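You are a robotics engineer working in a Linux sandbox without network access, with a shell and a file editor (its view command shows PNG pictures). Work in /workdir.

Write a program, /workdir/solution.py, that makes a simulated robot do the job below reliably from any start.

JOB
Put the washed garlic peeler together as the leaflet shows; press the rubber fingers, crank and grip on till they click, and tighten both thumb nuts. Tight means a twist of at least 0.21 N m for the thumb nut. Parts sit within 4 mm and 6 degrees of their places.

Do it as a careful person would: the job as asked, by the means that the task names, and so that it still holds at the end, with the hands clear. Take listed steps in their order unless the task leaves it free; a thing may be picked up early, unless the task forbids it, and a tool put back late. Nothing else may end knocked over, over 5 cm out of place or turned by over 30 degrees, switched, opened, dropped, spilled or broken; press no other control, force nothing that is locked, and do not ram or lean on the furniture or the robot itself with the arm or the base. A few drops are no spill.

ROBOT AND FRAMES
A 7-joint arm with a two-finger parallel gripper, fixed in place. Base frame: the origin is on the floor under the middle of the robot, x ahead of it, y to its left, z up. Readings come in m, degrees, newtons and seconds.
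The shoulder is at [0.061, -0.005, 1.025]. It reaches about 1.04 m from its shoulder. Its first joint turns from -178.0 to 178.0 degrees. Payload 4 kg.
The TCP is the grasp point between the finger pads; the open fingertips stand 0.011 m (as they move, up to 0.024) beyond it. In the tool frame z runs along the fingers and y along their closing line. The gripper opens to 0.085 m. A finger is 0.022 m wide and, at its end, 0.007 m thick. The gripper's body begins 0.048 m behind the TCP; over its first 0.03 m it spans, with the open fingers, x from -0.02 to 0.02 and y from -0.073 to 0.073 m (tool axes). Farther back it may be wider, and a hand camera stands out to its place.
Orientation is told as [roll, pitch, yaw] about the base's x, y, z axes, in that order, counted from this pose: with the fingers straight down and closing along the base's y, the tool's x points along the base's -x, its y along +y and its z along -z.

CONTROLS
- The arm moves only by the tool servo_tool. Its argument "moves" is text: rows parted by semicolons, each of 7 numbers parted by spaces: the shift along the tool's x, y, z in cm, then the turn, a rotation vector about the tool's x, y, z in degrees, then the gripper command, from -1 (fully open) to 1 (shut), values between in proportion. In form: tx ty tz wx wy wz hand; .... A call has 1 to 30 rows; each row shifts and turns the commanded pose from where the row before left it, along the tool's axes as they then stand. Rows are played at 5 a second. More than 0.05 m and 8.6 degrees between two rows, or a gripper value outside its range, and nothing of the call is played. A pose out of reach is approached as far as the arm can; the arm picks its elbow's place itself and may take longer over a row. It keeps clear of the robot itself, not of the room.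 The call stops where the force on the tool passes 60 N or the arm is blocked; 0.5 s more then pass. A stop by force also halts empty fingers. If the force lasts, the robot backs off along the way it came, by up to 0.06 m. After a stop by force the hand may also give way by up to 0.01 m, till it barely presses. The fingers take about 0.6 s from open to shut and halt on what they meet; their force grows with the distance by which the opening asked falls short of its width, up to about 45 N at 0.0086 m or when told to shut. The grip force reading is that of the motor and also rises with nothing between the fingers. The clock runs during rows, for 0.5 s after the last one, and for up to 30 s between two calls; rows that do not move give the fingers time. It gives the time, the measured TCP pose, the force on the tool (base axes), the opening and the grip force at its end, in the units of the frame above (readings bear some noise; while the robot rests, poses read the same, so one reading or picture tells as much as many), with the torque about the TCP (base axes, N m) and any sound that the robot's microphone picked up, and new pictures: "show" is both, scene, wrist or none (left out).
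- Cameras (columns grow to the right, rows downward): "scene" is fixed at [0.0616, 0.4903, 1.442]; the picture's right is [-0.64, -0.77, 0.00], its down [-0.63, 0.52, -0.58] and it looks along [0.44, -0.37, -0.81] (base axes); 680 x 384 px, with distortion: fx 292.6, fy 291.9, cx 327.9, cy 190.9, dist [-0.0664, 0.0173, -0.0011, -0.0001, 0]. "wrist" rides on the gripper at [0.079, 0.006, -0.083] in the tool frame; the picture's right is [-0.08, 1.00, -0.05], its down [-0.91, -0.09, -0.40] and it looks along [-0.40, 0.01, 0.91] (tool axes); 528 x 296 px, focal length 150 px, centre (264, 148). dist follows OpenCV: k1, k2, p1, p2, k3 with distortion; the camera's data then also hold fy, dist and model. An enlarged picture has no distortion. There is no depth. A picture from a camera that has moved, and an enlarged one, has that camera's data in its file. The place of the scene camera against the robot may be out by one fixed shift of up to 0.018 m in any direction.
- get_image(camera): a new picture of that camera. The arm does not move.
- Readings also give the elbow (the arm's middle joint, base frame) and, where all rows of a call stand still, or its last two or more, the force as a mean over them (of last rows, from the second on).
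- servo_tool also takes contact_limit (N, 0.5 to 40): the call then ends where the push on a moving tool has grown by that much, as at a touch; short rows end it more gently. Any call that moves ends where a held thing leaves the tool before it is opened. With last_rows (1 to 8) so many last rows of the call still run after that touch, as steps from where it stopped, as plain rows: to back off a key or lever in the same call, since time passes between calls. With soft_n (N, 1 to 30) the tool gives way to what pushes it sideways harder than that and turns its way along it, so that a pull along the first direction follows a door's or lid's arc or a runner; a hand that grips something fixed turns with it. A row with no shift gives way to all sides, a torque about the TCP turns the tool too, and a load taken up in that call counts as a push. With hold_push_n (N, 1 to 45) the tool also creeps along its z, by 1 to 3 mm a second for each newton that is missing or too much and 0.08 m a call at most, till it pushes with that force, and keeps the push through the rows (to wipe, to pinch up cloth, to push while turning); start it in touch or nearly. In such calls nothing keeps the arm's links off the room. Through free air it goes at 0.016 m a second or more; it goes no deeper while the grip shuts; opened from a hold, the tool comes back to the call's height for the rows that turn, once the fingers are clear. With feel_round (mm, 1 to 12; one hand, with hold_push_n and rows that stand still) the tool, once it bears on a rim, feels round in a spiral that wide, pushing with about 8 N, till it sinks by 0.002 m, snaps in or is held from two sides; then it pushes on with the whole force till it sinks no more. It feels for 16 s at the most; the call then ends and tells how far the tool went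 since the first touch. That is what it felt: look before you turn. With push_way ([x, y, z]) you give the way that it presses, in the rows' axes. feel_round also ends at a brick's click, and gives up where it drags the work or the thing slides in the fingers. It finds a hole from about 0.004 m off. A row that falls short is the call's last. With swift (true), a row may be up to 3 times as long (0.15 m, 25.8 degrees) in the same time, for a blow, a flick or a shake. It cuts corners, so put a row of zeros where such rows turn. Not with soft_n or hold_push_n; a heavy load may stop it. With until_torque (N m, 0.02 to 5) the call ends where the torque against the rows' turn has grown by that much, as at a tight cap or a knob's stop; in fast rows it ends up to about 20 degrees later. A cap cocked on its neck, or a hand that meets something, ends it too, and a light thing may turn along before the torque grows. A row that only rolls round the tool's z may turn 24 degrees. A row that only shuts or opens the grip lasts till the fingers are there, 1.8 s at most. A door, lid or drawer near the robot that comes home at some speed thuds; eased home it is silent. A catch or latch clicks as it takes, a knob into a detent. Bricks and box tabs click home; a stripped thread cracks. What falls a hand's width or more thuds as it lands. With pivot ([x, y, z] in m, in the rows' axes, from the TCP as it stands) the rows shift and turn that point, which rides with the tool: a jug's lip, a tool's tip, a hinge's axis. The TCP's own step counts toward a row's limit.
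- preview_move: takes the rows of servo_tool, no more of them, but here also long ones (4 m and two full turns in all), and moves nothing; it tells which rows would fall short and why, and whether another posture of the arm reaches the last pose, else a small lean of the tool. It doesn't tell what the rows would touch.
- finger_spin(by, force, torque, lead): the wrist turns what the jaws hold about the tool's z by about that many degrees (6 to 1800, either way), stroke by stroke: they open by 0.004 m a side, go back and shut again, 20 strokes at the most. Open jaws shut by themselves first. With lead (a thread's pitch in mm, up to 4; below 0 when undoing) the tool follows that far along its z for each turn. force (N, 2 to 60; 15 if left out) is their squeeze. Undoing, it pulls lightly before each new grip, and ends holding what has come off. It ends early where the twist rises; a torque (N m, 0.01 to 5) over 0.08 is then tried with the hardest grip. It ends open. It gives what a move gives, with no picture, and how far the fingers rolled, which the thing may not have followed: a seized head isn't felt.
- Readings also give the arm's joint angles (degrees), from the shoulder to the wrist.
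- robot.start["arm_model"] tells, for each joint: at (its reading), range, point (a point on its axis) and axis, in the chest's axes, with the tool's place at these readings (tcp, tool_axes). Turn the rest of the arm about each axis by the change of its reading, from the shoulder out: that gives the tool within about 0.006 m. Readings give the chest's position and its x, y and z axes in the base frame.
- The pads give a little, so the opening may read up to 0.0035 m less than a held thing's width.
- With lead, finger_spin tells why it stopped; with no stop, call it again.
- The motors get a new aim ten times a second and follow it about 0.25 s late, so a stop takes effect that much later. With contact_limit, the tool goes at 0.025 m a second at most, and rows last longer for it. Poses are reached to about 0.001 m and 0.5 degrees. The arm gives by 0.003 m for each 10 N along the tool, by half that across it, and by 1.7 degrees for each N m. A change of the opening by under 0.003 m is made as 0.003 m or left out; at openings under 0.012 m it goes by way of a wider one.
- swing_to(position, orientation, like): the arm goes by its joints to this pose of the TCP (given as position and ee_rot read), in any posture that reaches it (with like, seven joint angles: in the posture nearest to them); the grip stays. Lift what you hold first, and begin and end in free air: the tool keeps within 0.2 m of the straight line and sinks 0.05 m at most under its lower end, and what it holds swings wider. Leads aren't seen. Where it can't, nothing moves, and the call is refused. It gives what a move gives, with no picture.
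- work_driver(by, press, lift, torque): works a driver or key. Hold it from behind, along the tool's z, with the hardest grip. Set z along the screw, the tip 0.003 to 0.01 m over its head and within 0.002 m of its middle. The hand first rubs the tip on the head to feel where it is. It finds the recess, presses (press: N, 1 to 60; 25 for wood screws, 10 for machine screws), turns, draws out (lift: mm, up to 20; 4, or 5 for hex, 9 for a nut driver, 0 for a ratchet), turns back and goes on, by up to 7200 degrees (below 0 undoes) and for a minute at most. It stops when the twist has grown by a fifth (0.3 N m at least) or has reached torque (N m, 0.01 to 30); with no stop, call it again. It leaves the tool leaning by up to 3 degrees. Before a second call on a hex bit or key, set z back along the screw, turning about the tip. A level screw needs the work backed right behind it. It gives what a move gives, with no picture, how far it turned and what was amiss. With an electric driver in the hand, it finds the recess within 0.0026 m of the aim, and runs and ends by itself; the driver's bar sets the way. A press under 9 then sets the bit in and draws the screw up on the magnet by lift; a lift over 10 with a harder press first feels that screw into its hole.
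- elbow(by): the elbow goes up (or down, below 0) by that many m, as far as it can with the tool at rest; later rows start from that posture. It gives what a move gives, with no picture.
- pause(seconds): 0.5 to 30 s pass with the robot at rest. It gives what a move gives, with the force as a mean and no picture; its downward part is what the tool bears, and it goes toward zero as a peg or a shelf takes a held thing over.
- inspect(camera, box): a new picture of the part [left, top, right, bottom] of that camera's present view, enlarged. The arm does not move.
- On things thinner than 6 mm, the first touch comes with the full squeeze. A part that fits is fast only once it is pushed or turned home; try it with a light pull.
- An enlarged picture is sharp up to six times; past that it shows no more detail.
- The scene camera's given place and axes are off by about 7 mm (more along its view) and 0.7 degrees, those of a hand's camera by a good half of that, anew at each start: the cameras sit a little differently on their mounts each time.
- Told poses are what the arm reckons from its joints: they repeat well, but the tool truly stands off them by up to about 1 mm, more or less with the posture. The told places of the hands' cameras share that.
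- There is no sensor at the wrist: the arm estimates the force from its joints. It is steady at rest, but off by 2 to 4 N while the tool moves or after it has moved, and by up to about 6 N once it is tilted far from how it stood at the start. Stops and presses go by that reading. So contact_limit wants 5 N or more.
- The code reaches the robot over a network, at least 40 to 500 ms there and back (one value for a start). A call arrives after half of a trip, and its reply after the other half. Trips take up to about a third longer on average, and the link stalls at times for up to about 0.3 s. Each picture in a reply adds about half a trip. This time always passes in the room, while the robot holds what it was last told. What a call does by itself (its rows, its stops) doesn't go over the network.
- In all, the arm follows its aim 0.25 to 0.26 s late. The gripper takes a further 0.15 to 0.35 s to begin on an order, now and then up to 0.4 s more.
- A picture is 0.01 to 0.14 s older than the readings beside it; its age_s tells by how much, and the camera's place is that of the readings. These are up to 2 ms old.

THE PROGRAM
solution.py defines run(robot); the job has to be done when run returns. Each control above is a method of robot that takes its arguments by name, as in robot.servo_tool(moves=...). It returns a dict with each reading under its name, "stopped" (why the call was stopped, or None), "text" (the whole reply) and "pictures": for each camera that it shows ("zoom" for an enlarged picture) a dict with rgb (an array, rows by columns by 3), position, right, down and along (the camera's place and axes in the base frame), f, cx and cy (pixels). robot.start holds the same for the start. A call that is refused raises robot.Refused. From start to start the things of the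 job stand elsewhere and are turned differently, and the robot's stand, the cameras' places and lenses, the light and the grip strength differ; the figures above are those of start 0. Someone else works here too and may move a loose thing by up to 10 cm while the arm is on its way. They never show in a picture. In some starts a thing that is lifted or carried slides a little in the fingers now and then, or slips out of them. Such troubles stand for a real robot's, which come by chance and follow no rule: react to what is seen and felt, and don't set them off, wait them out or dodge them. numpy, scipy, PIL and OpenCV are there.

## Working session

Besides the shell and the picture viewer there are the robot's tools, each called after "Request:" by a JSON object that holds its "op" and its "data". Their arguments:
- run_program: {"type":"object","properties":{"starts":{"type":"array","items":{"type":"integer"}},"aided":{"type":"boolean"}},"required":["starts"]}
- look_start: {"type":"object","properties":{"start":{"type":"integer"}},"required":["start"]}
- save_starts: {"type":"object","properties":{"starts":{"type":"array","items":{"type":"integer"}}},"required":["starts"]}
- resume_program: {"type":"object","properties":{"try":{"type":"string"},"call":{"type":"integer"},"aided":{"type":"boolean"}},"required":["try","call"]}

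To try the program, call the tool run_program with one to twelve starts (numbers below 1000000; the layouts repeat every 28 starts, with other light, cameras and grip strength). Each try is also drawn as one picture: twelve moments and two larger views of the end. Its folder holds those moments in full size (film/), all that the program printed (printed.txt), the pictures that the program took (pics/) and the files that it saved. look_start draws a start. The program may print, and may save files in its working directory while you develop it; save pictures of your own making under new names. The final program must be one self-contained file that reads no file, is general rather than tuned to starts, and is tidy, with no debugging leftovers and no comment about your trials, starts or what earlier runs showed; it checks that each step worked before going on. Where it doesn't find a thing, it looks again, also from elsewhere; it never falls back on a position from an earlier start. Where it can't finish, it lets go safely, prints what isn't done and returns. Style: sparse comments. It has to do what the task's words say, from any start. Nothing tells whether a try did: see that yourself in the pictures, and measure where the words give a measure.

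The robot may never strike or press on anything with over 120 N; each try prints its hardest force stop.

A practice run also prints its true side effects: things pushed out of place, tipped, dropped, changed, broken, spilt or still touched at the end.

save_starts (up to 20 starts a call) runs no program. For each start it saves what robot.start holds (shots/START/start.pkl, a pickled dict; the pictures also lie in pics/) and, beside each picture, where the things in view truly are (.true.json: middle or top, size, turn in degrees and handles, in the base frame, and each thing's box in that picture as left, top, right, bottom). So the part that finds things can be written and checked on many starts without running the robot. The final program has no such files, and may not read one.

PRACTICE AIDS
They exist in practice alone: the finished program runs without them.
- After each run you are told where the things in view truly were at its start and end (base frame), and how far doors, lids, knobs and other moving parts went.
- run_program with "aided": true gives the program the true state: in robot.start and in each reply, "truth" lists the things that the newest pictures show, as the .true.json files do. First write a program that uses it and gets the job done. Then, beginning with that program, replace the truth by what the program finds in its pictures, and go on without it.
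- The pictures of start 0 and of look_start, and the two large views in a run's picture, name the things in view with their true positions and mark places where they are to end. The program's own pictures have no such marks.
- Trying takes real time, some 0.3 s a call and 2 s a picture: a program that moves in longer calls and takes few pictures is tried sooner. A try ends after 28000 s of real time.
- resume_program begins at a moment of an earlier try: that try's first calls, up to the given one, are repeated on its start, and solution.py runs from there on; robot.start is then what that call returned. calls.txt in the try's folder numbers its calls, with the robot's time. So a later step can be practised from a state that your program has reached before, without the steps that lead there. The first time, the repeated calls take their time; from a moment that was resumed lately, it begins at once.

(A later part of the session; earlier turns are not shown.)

```bash
cd /workdir && ls && wc -l src/* && cat src/00_head.py src/10_solids.py
```

```text
cal.pkl
cal2.pkl
dev0.py
ds.py
exp1.py
exp2.py
exp3.py
exp_lib.py
gfit.py
lib0.py
mont.py
pics
runs
shots
solution.py
src
start0
t_b.py
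t_cal.py
t_cal2.py
t_nut.py
t_pad.py
t_shape.py
v
   90 src/00_head.py
   96 src/10_solids.py
  138 src/30_view.py
  155 src/40_arm.py
   87 src/50_eyes.py
  566 total
"""Puts the garlic peeler together with a wrist camera and a two-finger gripper."""
from dataclasses import dataclass, replace

import cv2
import numpy as np
from scipy import ndimage
from scipy.spatial.transform import Rotation

X, Y, Z = np.eye(3)
MM = 1e-3


class Trouble(Exception):
    """A step didn't go as it should."""


def turn(vector):
    """Rotation matrix of a rotation vector in degrees."""
    return cv2.Rodrigues(np.radians(np.asarray(vector, float)))[0]


def turn_of(matrix):
    return Rotation.from_matrix(matrix).as_rotvec(degrees=True)


def norm(v):
    return np.linalg.norm(v, axis=-1)


def unit(v):
    return v / np.maximum(norm(v), 1e-12)[..., None]


def heading(v):
    return np.degrees(np.arctan2(v[1], v[0]))


def level(angle):
    a = np.radians(angle)
    return np.stack([np.cos(a), np.sin(a), np.zeros_like(a)], -1)


def wrap(angle, period=360):
    return (angle + period / 2) % period - period / 2


def between(a, b):
    return np.degrees(np.arctan2(norm(np.cross(a, b)), np.sum(a * b, -1)))


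def aligning(a, b):
    """The shortest rotation that takes direction a to direction b."""
    axis = np.cross(a, b)
    return turn(unit(axis if norm(axis) > 1e-9 else np.cross(a, [0.6, 0.8, 0.1])) * between(a, b))


@dataclass(frozen=True, eq=False)
class Pose:
    p: np.ndarray
    R: np.ndarray

    def __matmul__(self, other):
        if isinstance(other, Pose):
            return Pose(self.p + self.R @ other.p, self.R @ other.R)
        return np.asarray(other) @ self.R.T + self.p

    @property
    def inv(self):
        return Pose(-self.R.T @ self.p, self.R.T)

    @property
    def axis(self):
        return self.R[:, 2]

    @property
    def yaw(self):
        return heading(self.R[:, 0])

    @property
    def tilt(self):
        return between(self.axis, Z)

    def moved(self, by):
        return Pose(self.p + by, self.R)


def upright(p, yaw=0.0):
    return Pose(np.asarray(p, float), turn(Z * yaw))


# ---------------------------------------------------------------- solids

class Lathe:
    """A solid of revolution; its (radius, height) profile runs anticlockwise."""

    def __init__(self, profile, at=(0, 0), scale=1.0):
        self.profile = np.array(profile, float) * scale
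        self.at = np.array([*at, 0.0]) * scale
        self.a, self.b = self.profile, np.roll(self.profile, -1, 0)
        along = unit(self.b - self.a)
        self.normals = np.c_[along[:, 1], -along[:, 0]]

    def edges(self, eye, step):
        """Yields points, tangents, outward normals, and whether the surface turns away there."""
        eye = eye - self.at
        for k, ((r, h), (r2, h2)) in enumerate(zip(self.a, self.b)):
            before, after = self.normals[k - 1], self.normals[k]
            if r > 0:
                out = level(np.linspace(0, 360, max(16, int(6.3 * r / step)), endpoint=False))
                points = out * r + Z * h
                faces = [np.sum((out * n[0] + Z * n[1]) * (eye - points), 1) > 0 for n in (before, after)]
                rim = faces[0] ^ faces[1]
                keep = rim | (faces[0] & (before @ after < 0.5))
                mean = unit(before + after)
                yield ((points + self.at)[keep], np.cross(Z, out)[keep],
                       (out * mean[0] + Z * mean[1])[keep], rim[keep])
            if max(r, r2) > 0 and abs(after[0]) > 0.05:
                cos = (r + (h - eye[2]) * after[1] / after[0]) / max(norm(eye[:2]), 1e-9)
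                count = max(1, round(np.hypot(r2 - r, h2 - h) * norm(unit(eye)[:2]) / step))
                t = (np.arange(count)[:, None] + 0.5) / count
                for side in (-1, 1) if abs(cos) < 1 else ():
                    out = level(heading(eye) + side * np.degrees(np.arccos(cos)))
                    slant = out * (r2 - r) + Z * (h2 - h)
                    yield (self.at + out * r + Z * h + t * slant, np.tile(unit(slant), (count, 1)),
                           np.tile(out * after[0] + Z * after[1], (count, 1)), np.ones(count, bool))

    def crossings(self, points, ways):
        """Whether each line meets the solid ahead of its point, and behind it."""
        p, d = (points - self.at)[:, None], ways[:, None]
        (r, h), (dr, dh) = self.a.T, (self.b - self.a).T
        u, v = r * dh + dr * (p[..., 2] - h), dr * d[..., 2]
        a = dh ** 2 * np.sum(d[..., :2] ** 2, -1) - v ** 2
        b = dh ** 2 * np.sum(d[..., :2] * p[..., :2], -1) - u * v
        c = dh ** 2 * np.sum(p[..., :2] ** 2, -1) - u ** 2
        with np.errstate(all="ignore"):
            root = np.sqrt(np.where(dh == 0, 0, b * b - a * c))
            t = np.stack([-b - root, -b + root]) / a
            radius = np.hypot(p[..., 0] + t * d[..., 0], p[..., 1] + t * d[..., 1])
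            share = np.where(dh == 0, (radius - r) / dr, (p[..., 2] + t * d[..., 2] - h) / dh)
        hit = (share >= 0) & (share <= 1)
        return (hit & (t > 0)).any((0, 2)), (hit & (t < 0)).any((0, 2))


class Prism:
    """A convex outline, anticlockwise, drawn out from one height to another."""

    def __init__(self, outline, low, high, holes=(), scale=1.0):
        self.a = np.c_[np.array(outline, float), np.zeros(len(outline))] * scale
        self.low, self.high = low * scale, high * scale
        self.holes = np.array(holes, float).reshape(-1, 3) * scale
        sides = np.roll(self.a, -1, 0) - self.a
        self.along, self.marks = unit(sides), np.r_[0, np.cumsum(norm(sides))]
        self.normals = np.cross(self.along, Z)

    def edges(self, eye, step):
        run = np.arange(step / 2, self.marks[-1], step)
        k = np.searchsorted(self.marks, run) - 1
        outline = self.a[k] + self.along[k] * (run - self.marks[k])[:, None]
        facing = np.sum(self.normals * (eye - self.a), 1) > 0
        for h, sign in (self.low, -1), (self.high, 1):
            cap = (eye[2] - h) * sign > 0
            keep = facing[k] | cap
            yield ((outline + Z * h)[keep], self.along[k][keep],
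                   unit(self.normals[k] + Z * sign)[keep], (facing[k] ^ cap)[keep])
        heights = np.arange(self.low + step / 2, self.high, step)[:, None]
        for i in np.flatnonzero(facing ^ np.roll(facing, 1)):
            same = np.ones_like(heights)
            yield (self.a[i] + Z * heights, same * Z,
                   same * unit(self.normals[i] + self.normals[i - 1]), same[:, 0] > 0)
        for x, y, r in self.holes:
            out = level(np.linspace(0, 360, max(16, int(6.3 * r / step)), endpoint=False))
            yield out * r + [x, y, self.high], np.cross(Z, out), unit(Z - out), np.zeros(len(out), bool)

    def crossings(self, points, ways):
        normals = np.r_[self.normals, [Z, -Z]]
        offsets = np.r_[np.sum(self.normals * self.a, 1), self.high, -self.low]
        slope = ways @ normals.T + 1e-12
        t = (offsets - points @ normals.T) / slope
        enter, leave = np.where(slope < 0, t, -np.inf).max(1), np.where(slope > 0, t, np.inf).min(1)
        return (enter < leave) & (leave > 0), (enter < leave) & (enter < 0)


def rectangle(x0, x1, y0, y1):
    return [(x0, y0), (x1, y0), (x1, y1), (x0, y1)]
```

```bash
cd /workdir && cat src/30_view.py src/40_arm.py
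```

```text
# ---------------------------------------------------------------- pictures

class View:
    """A picture with its camera."""

    def __init__(self, picture, mount_error=None):
        axes = np.c_[picture["right"], picture["down"], picture["along"]]
        self.told = Pose(np.array(picture["position"], float), Rotation.from_matrix(axes).as_matrix())
        self.camera = self.told @ mount_error if mount_error else self.told
        self.rgb = np.asarray(picture["rgb"])
        self.f, self.centre = picture["f"], np.array([picture["cx"], picture["cy"]]) - 0.5
        self.size = np.array(self.rgb.shape[1::-1])
        self.hand, self.fields = [], {}
        self.smooth = cv2.GaussianBlur(self.rgb.astype(np.float32), (0, 0), 0.7)
        r, g, b = self.smooth.transpose(2, 0, 1)
        self.tones = np.dstack([(r + g + b) / 3 + 15, 1.5 * (r - g), 1.2 * (b - (r + g) / 2)])

    def edge_field(self, blur):
        """Per pixel, the edge's direction as a doubled angle; its length nears 1 on a plain edge."""
        if blur not in self.fields:
            tones = cv2.GaussianBlur(self.tones, (0, 0), blur)
            dy, dx = np.gradient(tones, axis=(0, 1)) / tones[..., :1]
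            xx, yy, xy = (dx * dx).sum(2), (dy * dy).sum(2), (dx * dy).sum(2)
            floor = max(4 * np.median((xx + yy)[::4, ::4]), (0.02 / blur) ** 2)
            self.fields[blur] = np.dstack([xx - yy, 2 * xy]) / (xx + yy + np.float32(floor))[..., None]
        return self.fields[blur]

    def project(self, points, camera=None):
        q = (camera or self.camera).inv @ points
        return self.centre + self.f * q[..., :2] / np.maximum(q[..., 2:], 1e-4)

    def rays(self, pixels):
        q = (np.asarray(pixels) - self.centre) / self.f
        return np.concatenate([q, np.ones_like(q[..., :1])], -1) @ self.camera.R.T

    def on_plane(self, pixels, z):
        rays = self.rays(pixels)
        return self.camera.p + rays * ((z - self.camera.p[2]) / np.minimum(rays[..., 2:], -1e-3))

    def shows(self, pixels, margin=3):
        return np.all((pixels >= margin) & (pixels < self.size - 1 - margin), -1)

    def pixel_size(self, point):
        return max((self.camera.inv @ point)[2], 0.03) / self.f

    def sample(self, image, pixels):
        pixels = np.asarray(pixels, np.float32)
        return cv2.remap(image, pixels[..., 0], pixels[..., 1], cv2.INTER_LINEAR, borderMode=cv2.BORDER_REPLICATE)


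@dataclass
class Contour:
    """The visible edges of a shape: points in its own frame, their pixels and outward normals."""
    points: np.ndarray
    pixels: np.ndarray
    normals: np.ndarray
    outer: np.ndarray

    def __getitem__(self, keep):
        return Contour(self.points[keep], self.pixels[keep], self.normals[keep], self.outer[keep])

    def __len__(self):
        return len(self.points)

    def lonely(self, gap=3.5):
        """Which points have no second edge running close beside them."""
        d = self.pixels[None] - self.pixels[:, None]
        across = abs(np.sum(d * self.normals[:, None], -1))
        beside = (across > 0.8) & (across < gap) & (np.sum(d * d, -1) - across ** 2 < 4)
        return ~(beside & (abs(self.normals @ self.normals.T) > 0.9)).any(1)


def contour(view, solids, pose, blockers=(), spacing=3.0, clear=False):
    eye = pose.inv @ view.camera.p
    step = spacing * view.pixel_size(pose.p)
    points, tangents, normals, rim = (
        np.concatenate(c) for c in zip(*(e for s in solids for e in s.edges(eye, step))))
    pixels = view.project(pose @ points)
    lifted = points + normals * 0.12 * MM
    seen, ways = view.shows(pixels), unit(eye - lifted)
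    for solid in solids:
        ahead, behind = solid.crossings(lifted, ways)
        seen &= ~ahead | clear
        rim &= ~behind & ~ahead
    for others, place in [] if blockers is None else [*blockers, *view.hand]:
        into = place.inv @ pose
        for solid in others:
            seen[seen] = ~solid.crossings(into @ (lifted + ways * 0.5 * MM)[seen], ways[seen] @ into.R.T)[0]
    along = unit(view.project(pose @ (points + tangents * 1e-5)) - pixels)
    across = np.c_[along[:, 1], -along[:, 0]]
    across[np.sum(across * (view.project(pose @ lifted) - pixels), 1) < 0] *= -1
    return Contour(points, pixels, across, rim)[seen]


def agreement(view, line, shifts, blur):
    """How well the picture's edges run along the contour, for each shift of it and each point."""
    nx, ny = line.normals.T
    field = view.sample(view.edge_field(blur), line.pixels + shifts[:, None])
    return field[..., 0] * (nx * nx - ny * ny) + field[..., 1] * 2 * nx * ny


def best_shift(view, line, reach):
    stride = 1 + int(reach / 14)
    steps = np.arange(-(reach // stride), reach // stride + 1) * stride
    shifts = np.dstack(np.meshgrid(steps, steps)).reshape(-1, 2)
    scores = agreement(view, line[::1 + len(line) // 160], shifts, 0.4 + 0.6 * stride).mean(1)
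    best = np.argmax(scores - 0.03 * norm(shifts) / reach)
    return shifts[best], scores[best]


def find_edges(view, line, reach):
    """For each contour point: how far out along its normal the likeliest edge lies, and how plain it is."""
    t = np.arange(-reach - 1.5, reach + 1.75, 0.5)
    side = np.c_[-line.normals[:, 1], line.normals[:, 0]][:, None]
    grid = line.pixels[:, None] + line.normals[:, None] * t[:, None]
    tones = sum(view.sample(view.tones, grid + side * k) for k in (-1.3, 0, 1.3)) / 3
    slope = norm(ndimage.gaussian_filter1d(tones, 1.2, axis=1, order=1, mode="nearest"))
    slope *= 2 / tones[..., 0].mean(1, keepdims=True)
    left, mid, right, t = slope[:, 2:-4], slope[:, 3:-3], slope[:, 4:-2], t[3:-3]
    worth = np.where((mid >= left) & (mid > right), np.sqrt(mid), 0) * np.exp(-(t / reach) ** 2)
    rows, best = np.arange(len(mid)), worth.argmax(1)
    left, mid, right = left[rows, best], mid[rows, best], right[rows, best]
    offset = t[best] + 0.25 * np.clip((right - left) / np.maximum(2 * mid - left - right, 1e-9), -1, 1)
    return offset, np.clip((mid - 0.012) / 0.04, 0, 1) * (worth[rows, best] > 0)


def solve(misses, x, weights, width, prior):
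    """A few robust Gauss-Newton steps; prior holds the weights that keep x near zero."""
    x = np.array(x, float)
    miss = misses(x)
    slopes = np.stack([(misses(x + e * 1e-3) - miss) / 1e-3 for e in np.eye(len(x))], 1)
    step = np.zeros_like(x)
    for _ in range(5):
        w = weights / (1 + ((miss + slopes @ step) / width) ** 2) ** 2
        step = -np.linalg.solve(slopes.T @ (slopes * w[:, None]) + np.diag(prior), slopes.T @ (w * miss) + prior * x)
    return x + step


# ---------------------------------------------------------------- the arm

WIDEST = 85 * MM
STIFFNESS = 3.3 / MM


def fingertip(width):
    """How far the fingertips stand beyond the TCP at this opening."""
    half = width / MM / 2
    return (np.sqrt(57.15 ** 2 - (half - 4.9) ** 2) - 31.85 + 0.018 * half) * MM


def pointing_down(yaw):
    return turn(Z * yaw) @ np.diag([1.0, -1.0, -1.0])


def blend(a, b, share):
    return Pose(a.p + (b.p - a.p) * share, a.R @ turn(turn_of(a.R.T @ b.R) * share))


def line(a, b, step=0.048):
    count = int(max(norm(b.p - a.p) / step, norm(turn_of(a.R.T @ b.R)) / 8.5)) + 1
    return [blend(a, b, (k + 1) / count) for k in range(count)]


class Arm:
    def __init__(self, robot):
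        self.robot, self.sounds = robot, ""
        model, start = robot.start["arm_model"], robot.start
        chest = Pose(np.array(start["chest position"]), np.array(start["chest axes"]).T)
        joints, tcp = chest @ model["point"], chest @ model["tcp"]
        self.shoulder = np.r_[joints[0, :2], joints[1, 2]]
        self.upper, self.fore, self.hand = norm(np.diff([joints[1], joints[3], joints[5], tcp], axis=0))
        self.read(start)
        self.aim, self.opening = self.pose, WIDEST
        self.first_pose = Pose(tcp, Rotation.from_matrix(chest.R @ np.array(model["tool_axes"]).T).as_matrix())

    def read(self, reply):
        rotation = Rotation.from_euler("xyz", reply["ee_rot"], degrees=True).as_matrix()
        self.pose = Pose(np.array(reply["position"]), rotation @ pointing_down(180))
        self.width, self.joints = reply["grip_width"], reply["joint angles"]
        self.force = np.array(reply["force"])
        self.sounds += str(reply.get("heard", ""))
        return reply["stopped"] or ("out of reach" in reply["text"] and "out of reach")

    def command(self, control, **arguments):
        """Runs a control that moves the tool by itself; tells why it stopped, if it did."""
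        stop = self.read(getattr(self.robot, control)(**arguments))
        self.aim = self.pose
        return stop

    def rows(self, poses):
        grip = np.clip(1 - 2 * self.opening / WIDEST, -1, 1)
        steps = [a.inv @ b for a, b in zip([self.aim, *poses], poses)]
        return "; ".join(" ".join(f"{v:.4f}" for v in [*s.p * 100, *turn_of(s.R), grip]) for s in steps)

    def follow(self, poses, **options):
        for first in range(0, len(poses), 30):
            part = poses[first:first + 30]
            stop = self.command("servo_tool", moves=self.rows(part), **options)
            if stop:
                return stop
            if norm(self.pose.p - part[-1].p) < 1.5 * MM:
                self.aim = blend(part[-1], self.pose, 0.3)
        return None

    def go(self, goal, step=0.048, **options):
        return self.follow(line(self.aim, goal, step), **options)

    def feel_to(self, goal, force=10):
        return self.go(goal, 5 * MM, contact_limit=force)

    def grip(self, opening):
        self.opening = opening
        self.follow([self.aim])

    def bearing(self, point):
        return heading(point - self.shoulder)

    def wrist(self, pose):
        return pose.p - pose.axis * self.hand - self.shoulder

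    def strain(self, pose):
        """Below 1 where the arm, with its elbow up, holds the pose clear of its joints' limits."""
        wrist = self.wrist(pose)
        span = norm(wrist)
        longest = self.upper + self.fore
        stretch = max((span - longest + 0.06) / 0.046, (0.32 - span) / 0.055, (0.26 - norm(wrist[:2])) / 0.08)
        if stretch >= 1:
            return stretch
        side = unit(np.cross(Z, wrist))
        corner = np.degrees(np.arccos((span ** 2 + self.fore ** 2 - self.upper ** 2) / (2 * span * self.fore)))
        forearm = turn(side * corner) @ unit(wrist)
        bend = between(forearm, pose.axis)
        roll = abs(heading([pose.axis @ np.cross(side, forearm), pose.axis @ side]))
        return max(0, stretch, (bend - 95) / 18, (35 - bend) / 23, (roll - 70) / 40)

    def eased(self, pose):
        """The pose, leant as far as the arm needs to reach it."""
        axis = np.cross(level(self.bearing(pose.p)), Z) * np.sign(norm(self.wrist(pose)) - 0.5)
        for angle in range(0, 60, 2):
            leant = Pose(pose.p, turn(axis * angle) @ pose.R)
            if 0.262 < norm(self.wrist(leant)) < self.upper + self.fore - 0.012:
                break
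        return leant

    def attitude(self, pose):
        """The tool's lean and its spin, both counted from the arm's own bearing."""
        axes = turn(-Z * self.bearing(pose.p)) @ pose.R
        lean = aligning(-Z, axes[:, 2])
        return np.r_[turn_of(lean), heading((lean.T @ axes)[:, 0])]

    def crossing(self, goal, height):
        """Poses from above the tool to above the goal, with the last joint kept off its stops."""
        first, last = self.attitude(self.aim), self.attitude(goal)
        first[3] = self.joints[6] + wrap(first[3] - self.joints[6])
        a, b = (np.r_[q.p[:2], max(q.p[2], height)] - self.shoulder for q in (self.aim, goal))
        swing = norm(last - first + [0, 0, 0, wrap(heading(b) - heading(a))])
        poses = []
        for t in np.linspace(0, 1, int(max(norm(b - a) / 0.042, swing / 7.5)) + 2):
            p, attitude = a + (b - a) * t, first + (last - first) * t
            p[:2] *= max(1, min(0.32, norm(a[:2]) * (1 - t) + norm(b[:2]) * t) / norm(p[:2]))
            axes = turn(Z * heading(p)) @ turn(attitude[:3]) @ pointing_down(attitude[3])
            poses.append(Pose(p + self.shoulder, axes))
        return poses

    def route(self, goal, height):
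        across = self.crossing(goal, height)
        corners = [self.eased(q) for q in line(self.aim, across[0]) + across[1:] + line(across[-1], goal)]
        moves = [(a, b) for a, b in zip([self.aim, *corners], corners)
                 if norm(a.p - b.p) > 1e-5 or not np.allclose(a.R, b.R)]
        return [q for a, b in moves for q in line(a, b, 0.049)]

    def can_follow(self, poses):
        picks = np.unique(np.linspace(len(poses) - 1, 0, 20).round().astype(int))
        try:
            return "would fall short" not in self.robot.preview_move(moves=self.rows([poses[k] for k in picks]))
        except self.robot.Refused:
            return False

    def untangle(self, bearing, height):
        """Swings into the plain elbow-up posture if the arm has left it."""
        for radius in 0.5, 0.45, 0.54:
            _, pitch, twist, _, roll, bend, _ = self.joints
            if pitch > -15 and abs(twist) < 110 and abs(roll) < 130 and bend > 0:
                return
            home = Pose(np.r_[(self.shoulder + level(bearing) * radius)[:2], height], pointing_down(bearing))
            self.follow(self.route(home, height))
            try:
                self.command("swing_to", position=home.p.tolist(), orientation=[0, 0, float(wrap(bearing + 180))],
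                             like=[float(bearing), 25, 0, 65, 0, 90, 0])
            except self.robot.Refused:
                continue
```

```bash
cd /workdir && cat src/50_eyes.py exp2.py ds.py t_cal2.py mont.py
```

```text
# ---------------------------------------------------------------- the hand and its camera

PLATE, PLATE_EDGE = rectangle(-99.6, 99.6, -69.65, 69.65), 12.4


def hand_boxes(width):
    """The gripper as boxes (x, y and z ranges in the tool frame); the two pads come first."""
    y, tip = width / MM / 2, fingertip(width) / MM
    halves = [[(-11, 11), (y, y + 7), (tip - 38, tip)],
              [(-8, 8), (y + 7, y + 14), (tip - 38, tip - 6)],
              [(-20, 20), (y + 1, y + 19), (tip - 56, tip - 37)],
              [(-14, 14), (y + 7, y + 31), (-48, tip - 50)],
              [(-20, 20), (0, 58 + 0.36 * y), (-80, -46)]]
    boxes = [[x, sorted(np.multiply(span, side)), z] for x, span, z in halves for side in (1, -1)]
    return MM * np.array(boxes + [[(-38, 38), (-55, 55), (-110, -78)], [(-53, 95), (-25, 25), (-125, -80)],
                                  [(-47, 78), (-47, 47), (-190, -110)], [(-48, 48), (-48, 48), (-330, -190)]])


def pad_solids(width):
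    """The two pads with their rounded ends, in the frame PAD_FRAME of the tool."""
    y, tip = width / MM / 2 + 0.14, fingertip(width) / MM
    corner = level(np.linspace(0, 90, 7))[:, :2] * 5 + [6, tip - 5]
    outline = np.r_[[[11, tip - 37]], corner, (corner * [-1, 1])[::-1], [[-11, tip - 37]]]
    return [Prism(outline, y, y + 6.55, scale=MM), Prism(outline, -y - 6.55, -y, scale=MM)]


PAD_FRAME = Pose(np.zeros(3), np.c_[X, Z, -Y])


def find_plate(view, table):
    """The green base plate's rough pose, or None."""
    r, g, b = cv2.GaussianBlur(view.smooth, (0, 0), 0.8).transpose(2, 0, 1)
    green = (g - r) / (r + g + b + 30) * (g > 0.9 * b)
    best, pose = 0.6, None
    for limit in 0.0, 0.03, 0.07, 0.12:
        for border in cv2.findContours(np.uint8(green > limit), cv2.RETR_LIST, cv2.CHAIN_APPROX_NONE)[0]:
            if len(border) < 40:
                continue
            points = np.float32(view.on_plane(border[:, 0], table + PLATE_EDGE * MM)[:, :2])
            middle, sides, angle = cv2.minAreaRect(points)
            short, long = np.sort(sides) + 1e-6
            score = cv2.contourArea(points) / short / long - abs(np.log(long / 0.19)) - abs(np.log(short / 0.134))
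            if score > best:
                best, pose = score, upright([*middle, table], angle + 90 * (sides[1] > sides[0]))
    return pose


def calibrate(plate_views, pad_views, base):
    """Fits the camera's seat on the hand, the plate's pose and the size of the parts, all together."""
    def unpack(x):
        return Pose(x[:3] * MM, turn(x[3:6])), upright(base.p + x[6:9] * MM, base.yaw + x[9]), (0.96 + x[10] / 100) * MM

    def misses(x):
        error, pose, scale = unpack(x)
        out = []
        for view, points, normals, found, _ in seen:
            places = view.tool @ (PAD_FRAME @ points) if view in pad_views else pose @ (points * scale)
            out.append(np.sum(normals * (view.project(places, view.told @ error) - found), 1))
        return np.concatenate(out)

    x = np.zeros(11)
    for stage, (slide, reach) in enumerate([(60, 14), (20, 8), (0, 4), (0, 2), (20, 5), (8, 3), (0, 2.5), (0, 2)]):
        error, pose, scale = unpack(x)
        seen = []
        for view in plate_views + pad_views * (stage >= 4):
            view.camera = view.told @ error
            if view in pad_views:
                line = contour(view, pad_solids(view.width), view.tool @ PAD_FRAME, blockers=None)
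                _, along, across = line.points.T - [[0], [fingertip(view.width)], [0]]
                line = line[line.outer & (along > -30 * MM) & ((abs(across) < view.width / 2 + 2 * MM) | (along > -9 * MM))]
                points = line.points
            else:
                line = contour(view, [Prism(PLATE, 0, PLATE_EDGE, scale=scale)], pose, spacing=5)
                line = line[line.outer & (line.points[:, 2] > 0.99 * PLATE_EDGE * scale)]
                points = line.points / scale
            if len(line) < 20:
                continue
            if slide:
                line.pixels += best_shift(view, line, slide)[0]
            offset, weight = find_edges(view, line, reach)
            seen.append((view, points, line.normals, line.pixels + line.normals * offset[:, None], weight))
        if len(seen) < 3:
            raise Trouble("the base isn't seen well enough")
        x = solve(misses, x, np.concatenate([s[-1] for s in seen]), reach / 2, [0.05] * 3 + [3] * 3 + [1e-3] * 5)
    return *unpack(x), np.mean(abs(misses(x)) < 1)


import pickle
def find_plate(view,table):
    r,g,b=cv2.GaussianBlur(view.rgb.astype(np.float32),(0,0),1).transpose(2,0,1)
    green=(g-r)/(r+g+b+30)*(g>.9*b);best=(-9,None)
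    for limit in .03,.07,.12:
        for c in cv2.findContours(np.uint8(green>limit),cv2.RETR_LIST,cv2.CHAIN_APPROX_NONE)[0]:
            if len(c)<40: continue
            P=view.on_plane(c[:,0],table+.012)[:,:2].astype(np.float32)
            m,(w,h),ang=cv2.minAreaRect(P)
            sc=cv2.contourArea(P)/(w*h+1e-9)-abs(np.log(max(w,h)/.19))-abs(np.log((min(w,h)+1e-6)/.134))
            if sc>best[0]: best=(sc,upright([*m,table],ang+90*(h>w)))
    return best
def run(robot):
    a=Arm(robot);f=open('data.pkl','wb');pickle.dump(robot.start,f)
    W=View(robot.start['pictures']['wrist']);mount=a.first_pose.inv@W.told;T=.742
    ('first',(a.first_pose.p-a.pose.p)/MM,turn_of(a.first_pose.R.T@a.pose.R))
    def snap(tag,box,cam='wrist',**k):
        r=robot.inspect(camera=cam,box=[int(x) for x in box]);pickle.dump(dict(tag=tag,pic=r['pictures']['zoom'],truth=r.get('truth'),p=a.pose.p,R=a.pose.R,width=a.width,**k),f);return r
    def zoom(tag,P,cam='wrist',**k):
        v=W if cam=='wrist' else View(robot.start['pictures']['scene'])
        u=v.project(P,a.pose@mount if cam=='wrist' else None);lo,hi=np.maximum(u.min(0),0),np.minimum(u.max(0),v.size)
        if (hi-lo).min()>8: return snap(tag,[*lo,*hi],cam,**k)
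    ring=lambda p,r:np.asarray(p)+level(np.arange(0,360,30))*r
    sc,B=find_plate(View(robot.start['pictures']['scene']),T)
    az=a.bearing(B.p);H=T+.36
    
    side=1 if wrap(a.bearing(a.pose.p)-az)<0 else -1;seen=[]
    for k,(r,off,lean) in enumerate([(.35,-42,0),(.35,0,0),(.35,42,0),(.53,28,10),(.53,0,10),(.53,-28,10)]):
        b=az+4+off*side;q=Pose(np.r_[(a.shoulder+level(b)*r)[:2],H],turn(Z*b)@turn(-Y*lean)@pointing_down(0))
        a.untangle(az,H);st=a.follow(a.route(q,H));st and print('survey',st,a.joints)
        rep=snap('survey',[104,0,424,180]);zoom('plate',ring(B.p,.15))
        if k in(1,3,5):
            for t in rep['truth']:
                c=np.array(t['centre'])
                if t['name'] not in('leaflet','peeler base') and all(norm(c-s)>.01 for s in seen) and norm(c-B.p)<.6:
                    seen.append(c);rad=max(t['size'])/2+.015;zoom('part',np.r_[ring([*c[:2],t['foot_top_z'][0]],rad),ring([*c[:2],t['foot_top_z'][1]],rad)],thing=t)
        if k==4: snap('wide',[0,0,528,296])
    for spin,w in (-120,.085),(0,.05),(120,.018):
        a.opening=w;q=Pose(B.p+Z*.18,pointing_down(az+spin));st=a.follow(a.route(q,0 if spin!=-120 else H))
        zoom('near',ring(B.p,.14));zoom('pads',a.pose@np.array([[x,y*(w/2+.016),fingertip(w)+z] for x in(-.016,.016) for y in(-1,1) for z in(-.02,.008)]))
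import pickle,glob,sys,time,json,os
import numpy as np,cv2
from mont import mont
np.set_printoptions(precision=2,suppress=True,linewidth=200)
RUNS=[d for d in sorted(glob.glob('runs/010_*')+glob.glob('runs/013_*')) if not d.endswith('105')]
def stream(path):
    out=[]
    with open(path,'rb') as f:
        while True:
            try: out.append(pickle.load(f))
            except (EOFError,pickle.UnpicklingError): return out
def load(d):
    o=stream(d+'/data.pkl');start,o=o[0],o[1:];truth=[]
    for t in start['truth']+[t for x in o for t in x['truth'] or []]:
        if all(np.linalg.norm(np.subtract(t['centre'],u['centre']))>.01 for u in truth): truth.append(t)
    return start,o,truth
def bgr(p): return np.ascontiguousarray((p['rgb'] if isinstance(p,dict) else p.rgb)[...,::-1])
def draw(view,lines,k=1,im=None):
    if im is None: im=cv2.resize(bgr(view),None,fx=k,fy=k,interpolation=cv2.INTER_CUBIC)
    for l in lines:
        for u,o in zip(l.pixels,l.outer): cv2.circle(im,tuple(np.round(((u+.5)*k-.5)*16).astype(int)),10,(0,255,0) if o else (255,0,255),-1,cv2.LINE_AA,4)
    return im
from ds import *
for f in sorted(glob.glob('src/[0-5]*.py')): exec(open(f).read())
def views(st,o,tag,E=None):
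    class R: start=st
    mount=Arm(R).first_pose.inv@View(st['pictures']['wrist']).told;out=[]
    for x in o:
        if x['tag']==tag:
            v=View(x['pic'],E);v.tool=v.told@mount.inv;v.width=x['width'];v.info=x
            v.hand=[([Prism(rectangle(*b[0],*b[1]),*b[2]) for b in hand_boxes(v.width)[:10]+[-.002,.002]],v.tool)];out.append(v)
    return out
if __name__=='__main__':
  res={}
  for d in RUNS:
    st,o,T=load(d);b=T[0];s0=(sum(b['size'])+sum(T[1]['size'][:2])+sum(T[5]['size'][:2])+T[4]['size'][0])/(.455+.266+.328+.124)
    P,N,D=views(st,o,'plate'),views(st,o,'near'),views(st,o,'pads')
    V=views(st,o,'survey');Bs=[B for B in (find_plate(v,.742) for v in V) if B];B=min(Bs,key=lambda a:sum(norm(a.p-c.p) for c in Bs))
    for vs in (P+N,):
        t=time.time();E,B2,s,q=calibrate(vs,D,B)
        print(d[-3:],E.p/MM,turn_of(E.R),'base',(B2.p-[*b['centre'][:2],np.mean([t['foot_top_z'][0] for t in T]+[t['centre'][2]-t['size'][2]/2 for t in T[:8]]*4)])/MM,round(wrap(B2.yaw-b['yaw'],180),2),'scale%%%.2f'%((s/MM/s0-1)*100),'q%.2f t%.1f'%(q,time.time()-t))
        E3,B3,s3,q3=calibrate(V+N,D,B);print('      survey+near: dE',(E3.p-E.p)/MM,turn_of(E3.R@E.R.T),'dB',(B3.p-B2.p)/MM,'ds %.2f'%((s3/s-1)*100))
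    res[d]=(E.p,E.R,B2.p,B2.R,s)
  pickle.dump(res,open('cal2.pkl','wb'))
import sys,cv2,numpy as np
def mont(files,cols,scale=1.0,out='v/m.png',label=True):
    ims=[cv2.imread(f) if isinstance(f,str) else f for f in files]
    ims=[cv2.resize(i,None,fx=scale,fy=scale,interpolation=cv2.INTER_CUBIC if scale>1 else cv2.INTER_AREA) for i in ims]
    h=max(i.shape[0] for i in ims);w=max(i.shape[1] for i in ims)
    rows=(len(ims)+cols-1)//cols
    M=np.zeros((rows*h,cols*w,3),np.uint8)
    for k,i in enumerate(ims):
        r,c=divmod(k,cols);M[r*h:r*h+i.shape[0],c*w:c*w+i.shape[1]]=i
        if label: cv2.putText(M,files[k][-28:] if isinstance(files[k],str) else str(k),(c*w+3,r*h+12),0,0.4,(0,255,255),1)
    cv2.imwrite(out,M)
if __name__=='__main__':
    mont(sys.argv[3:],int(sys.argv[1]),float(sys.argv[2]))
```

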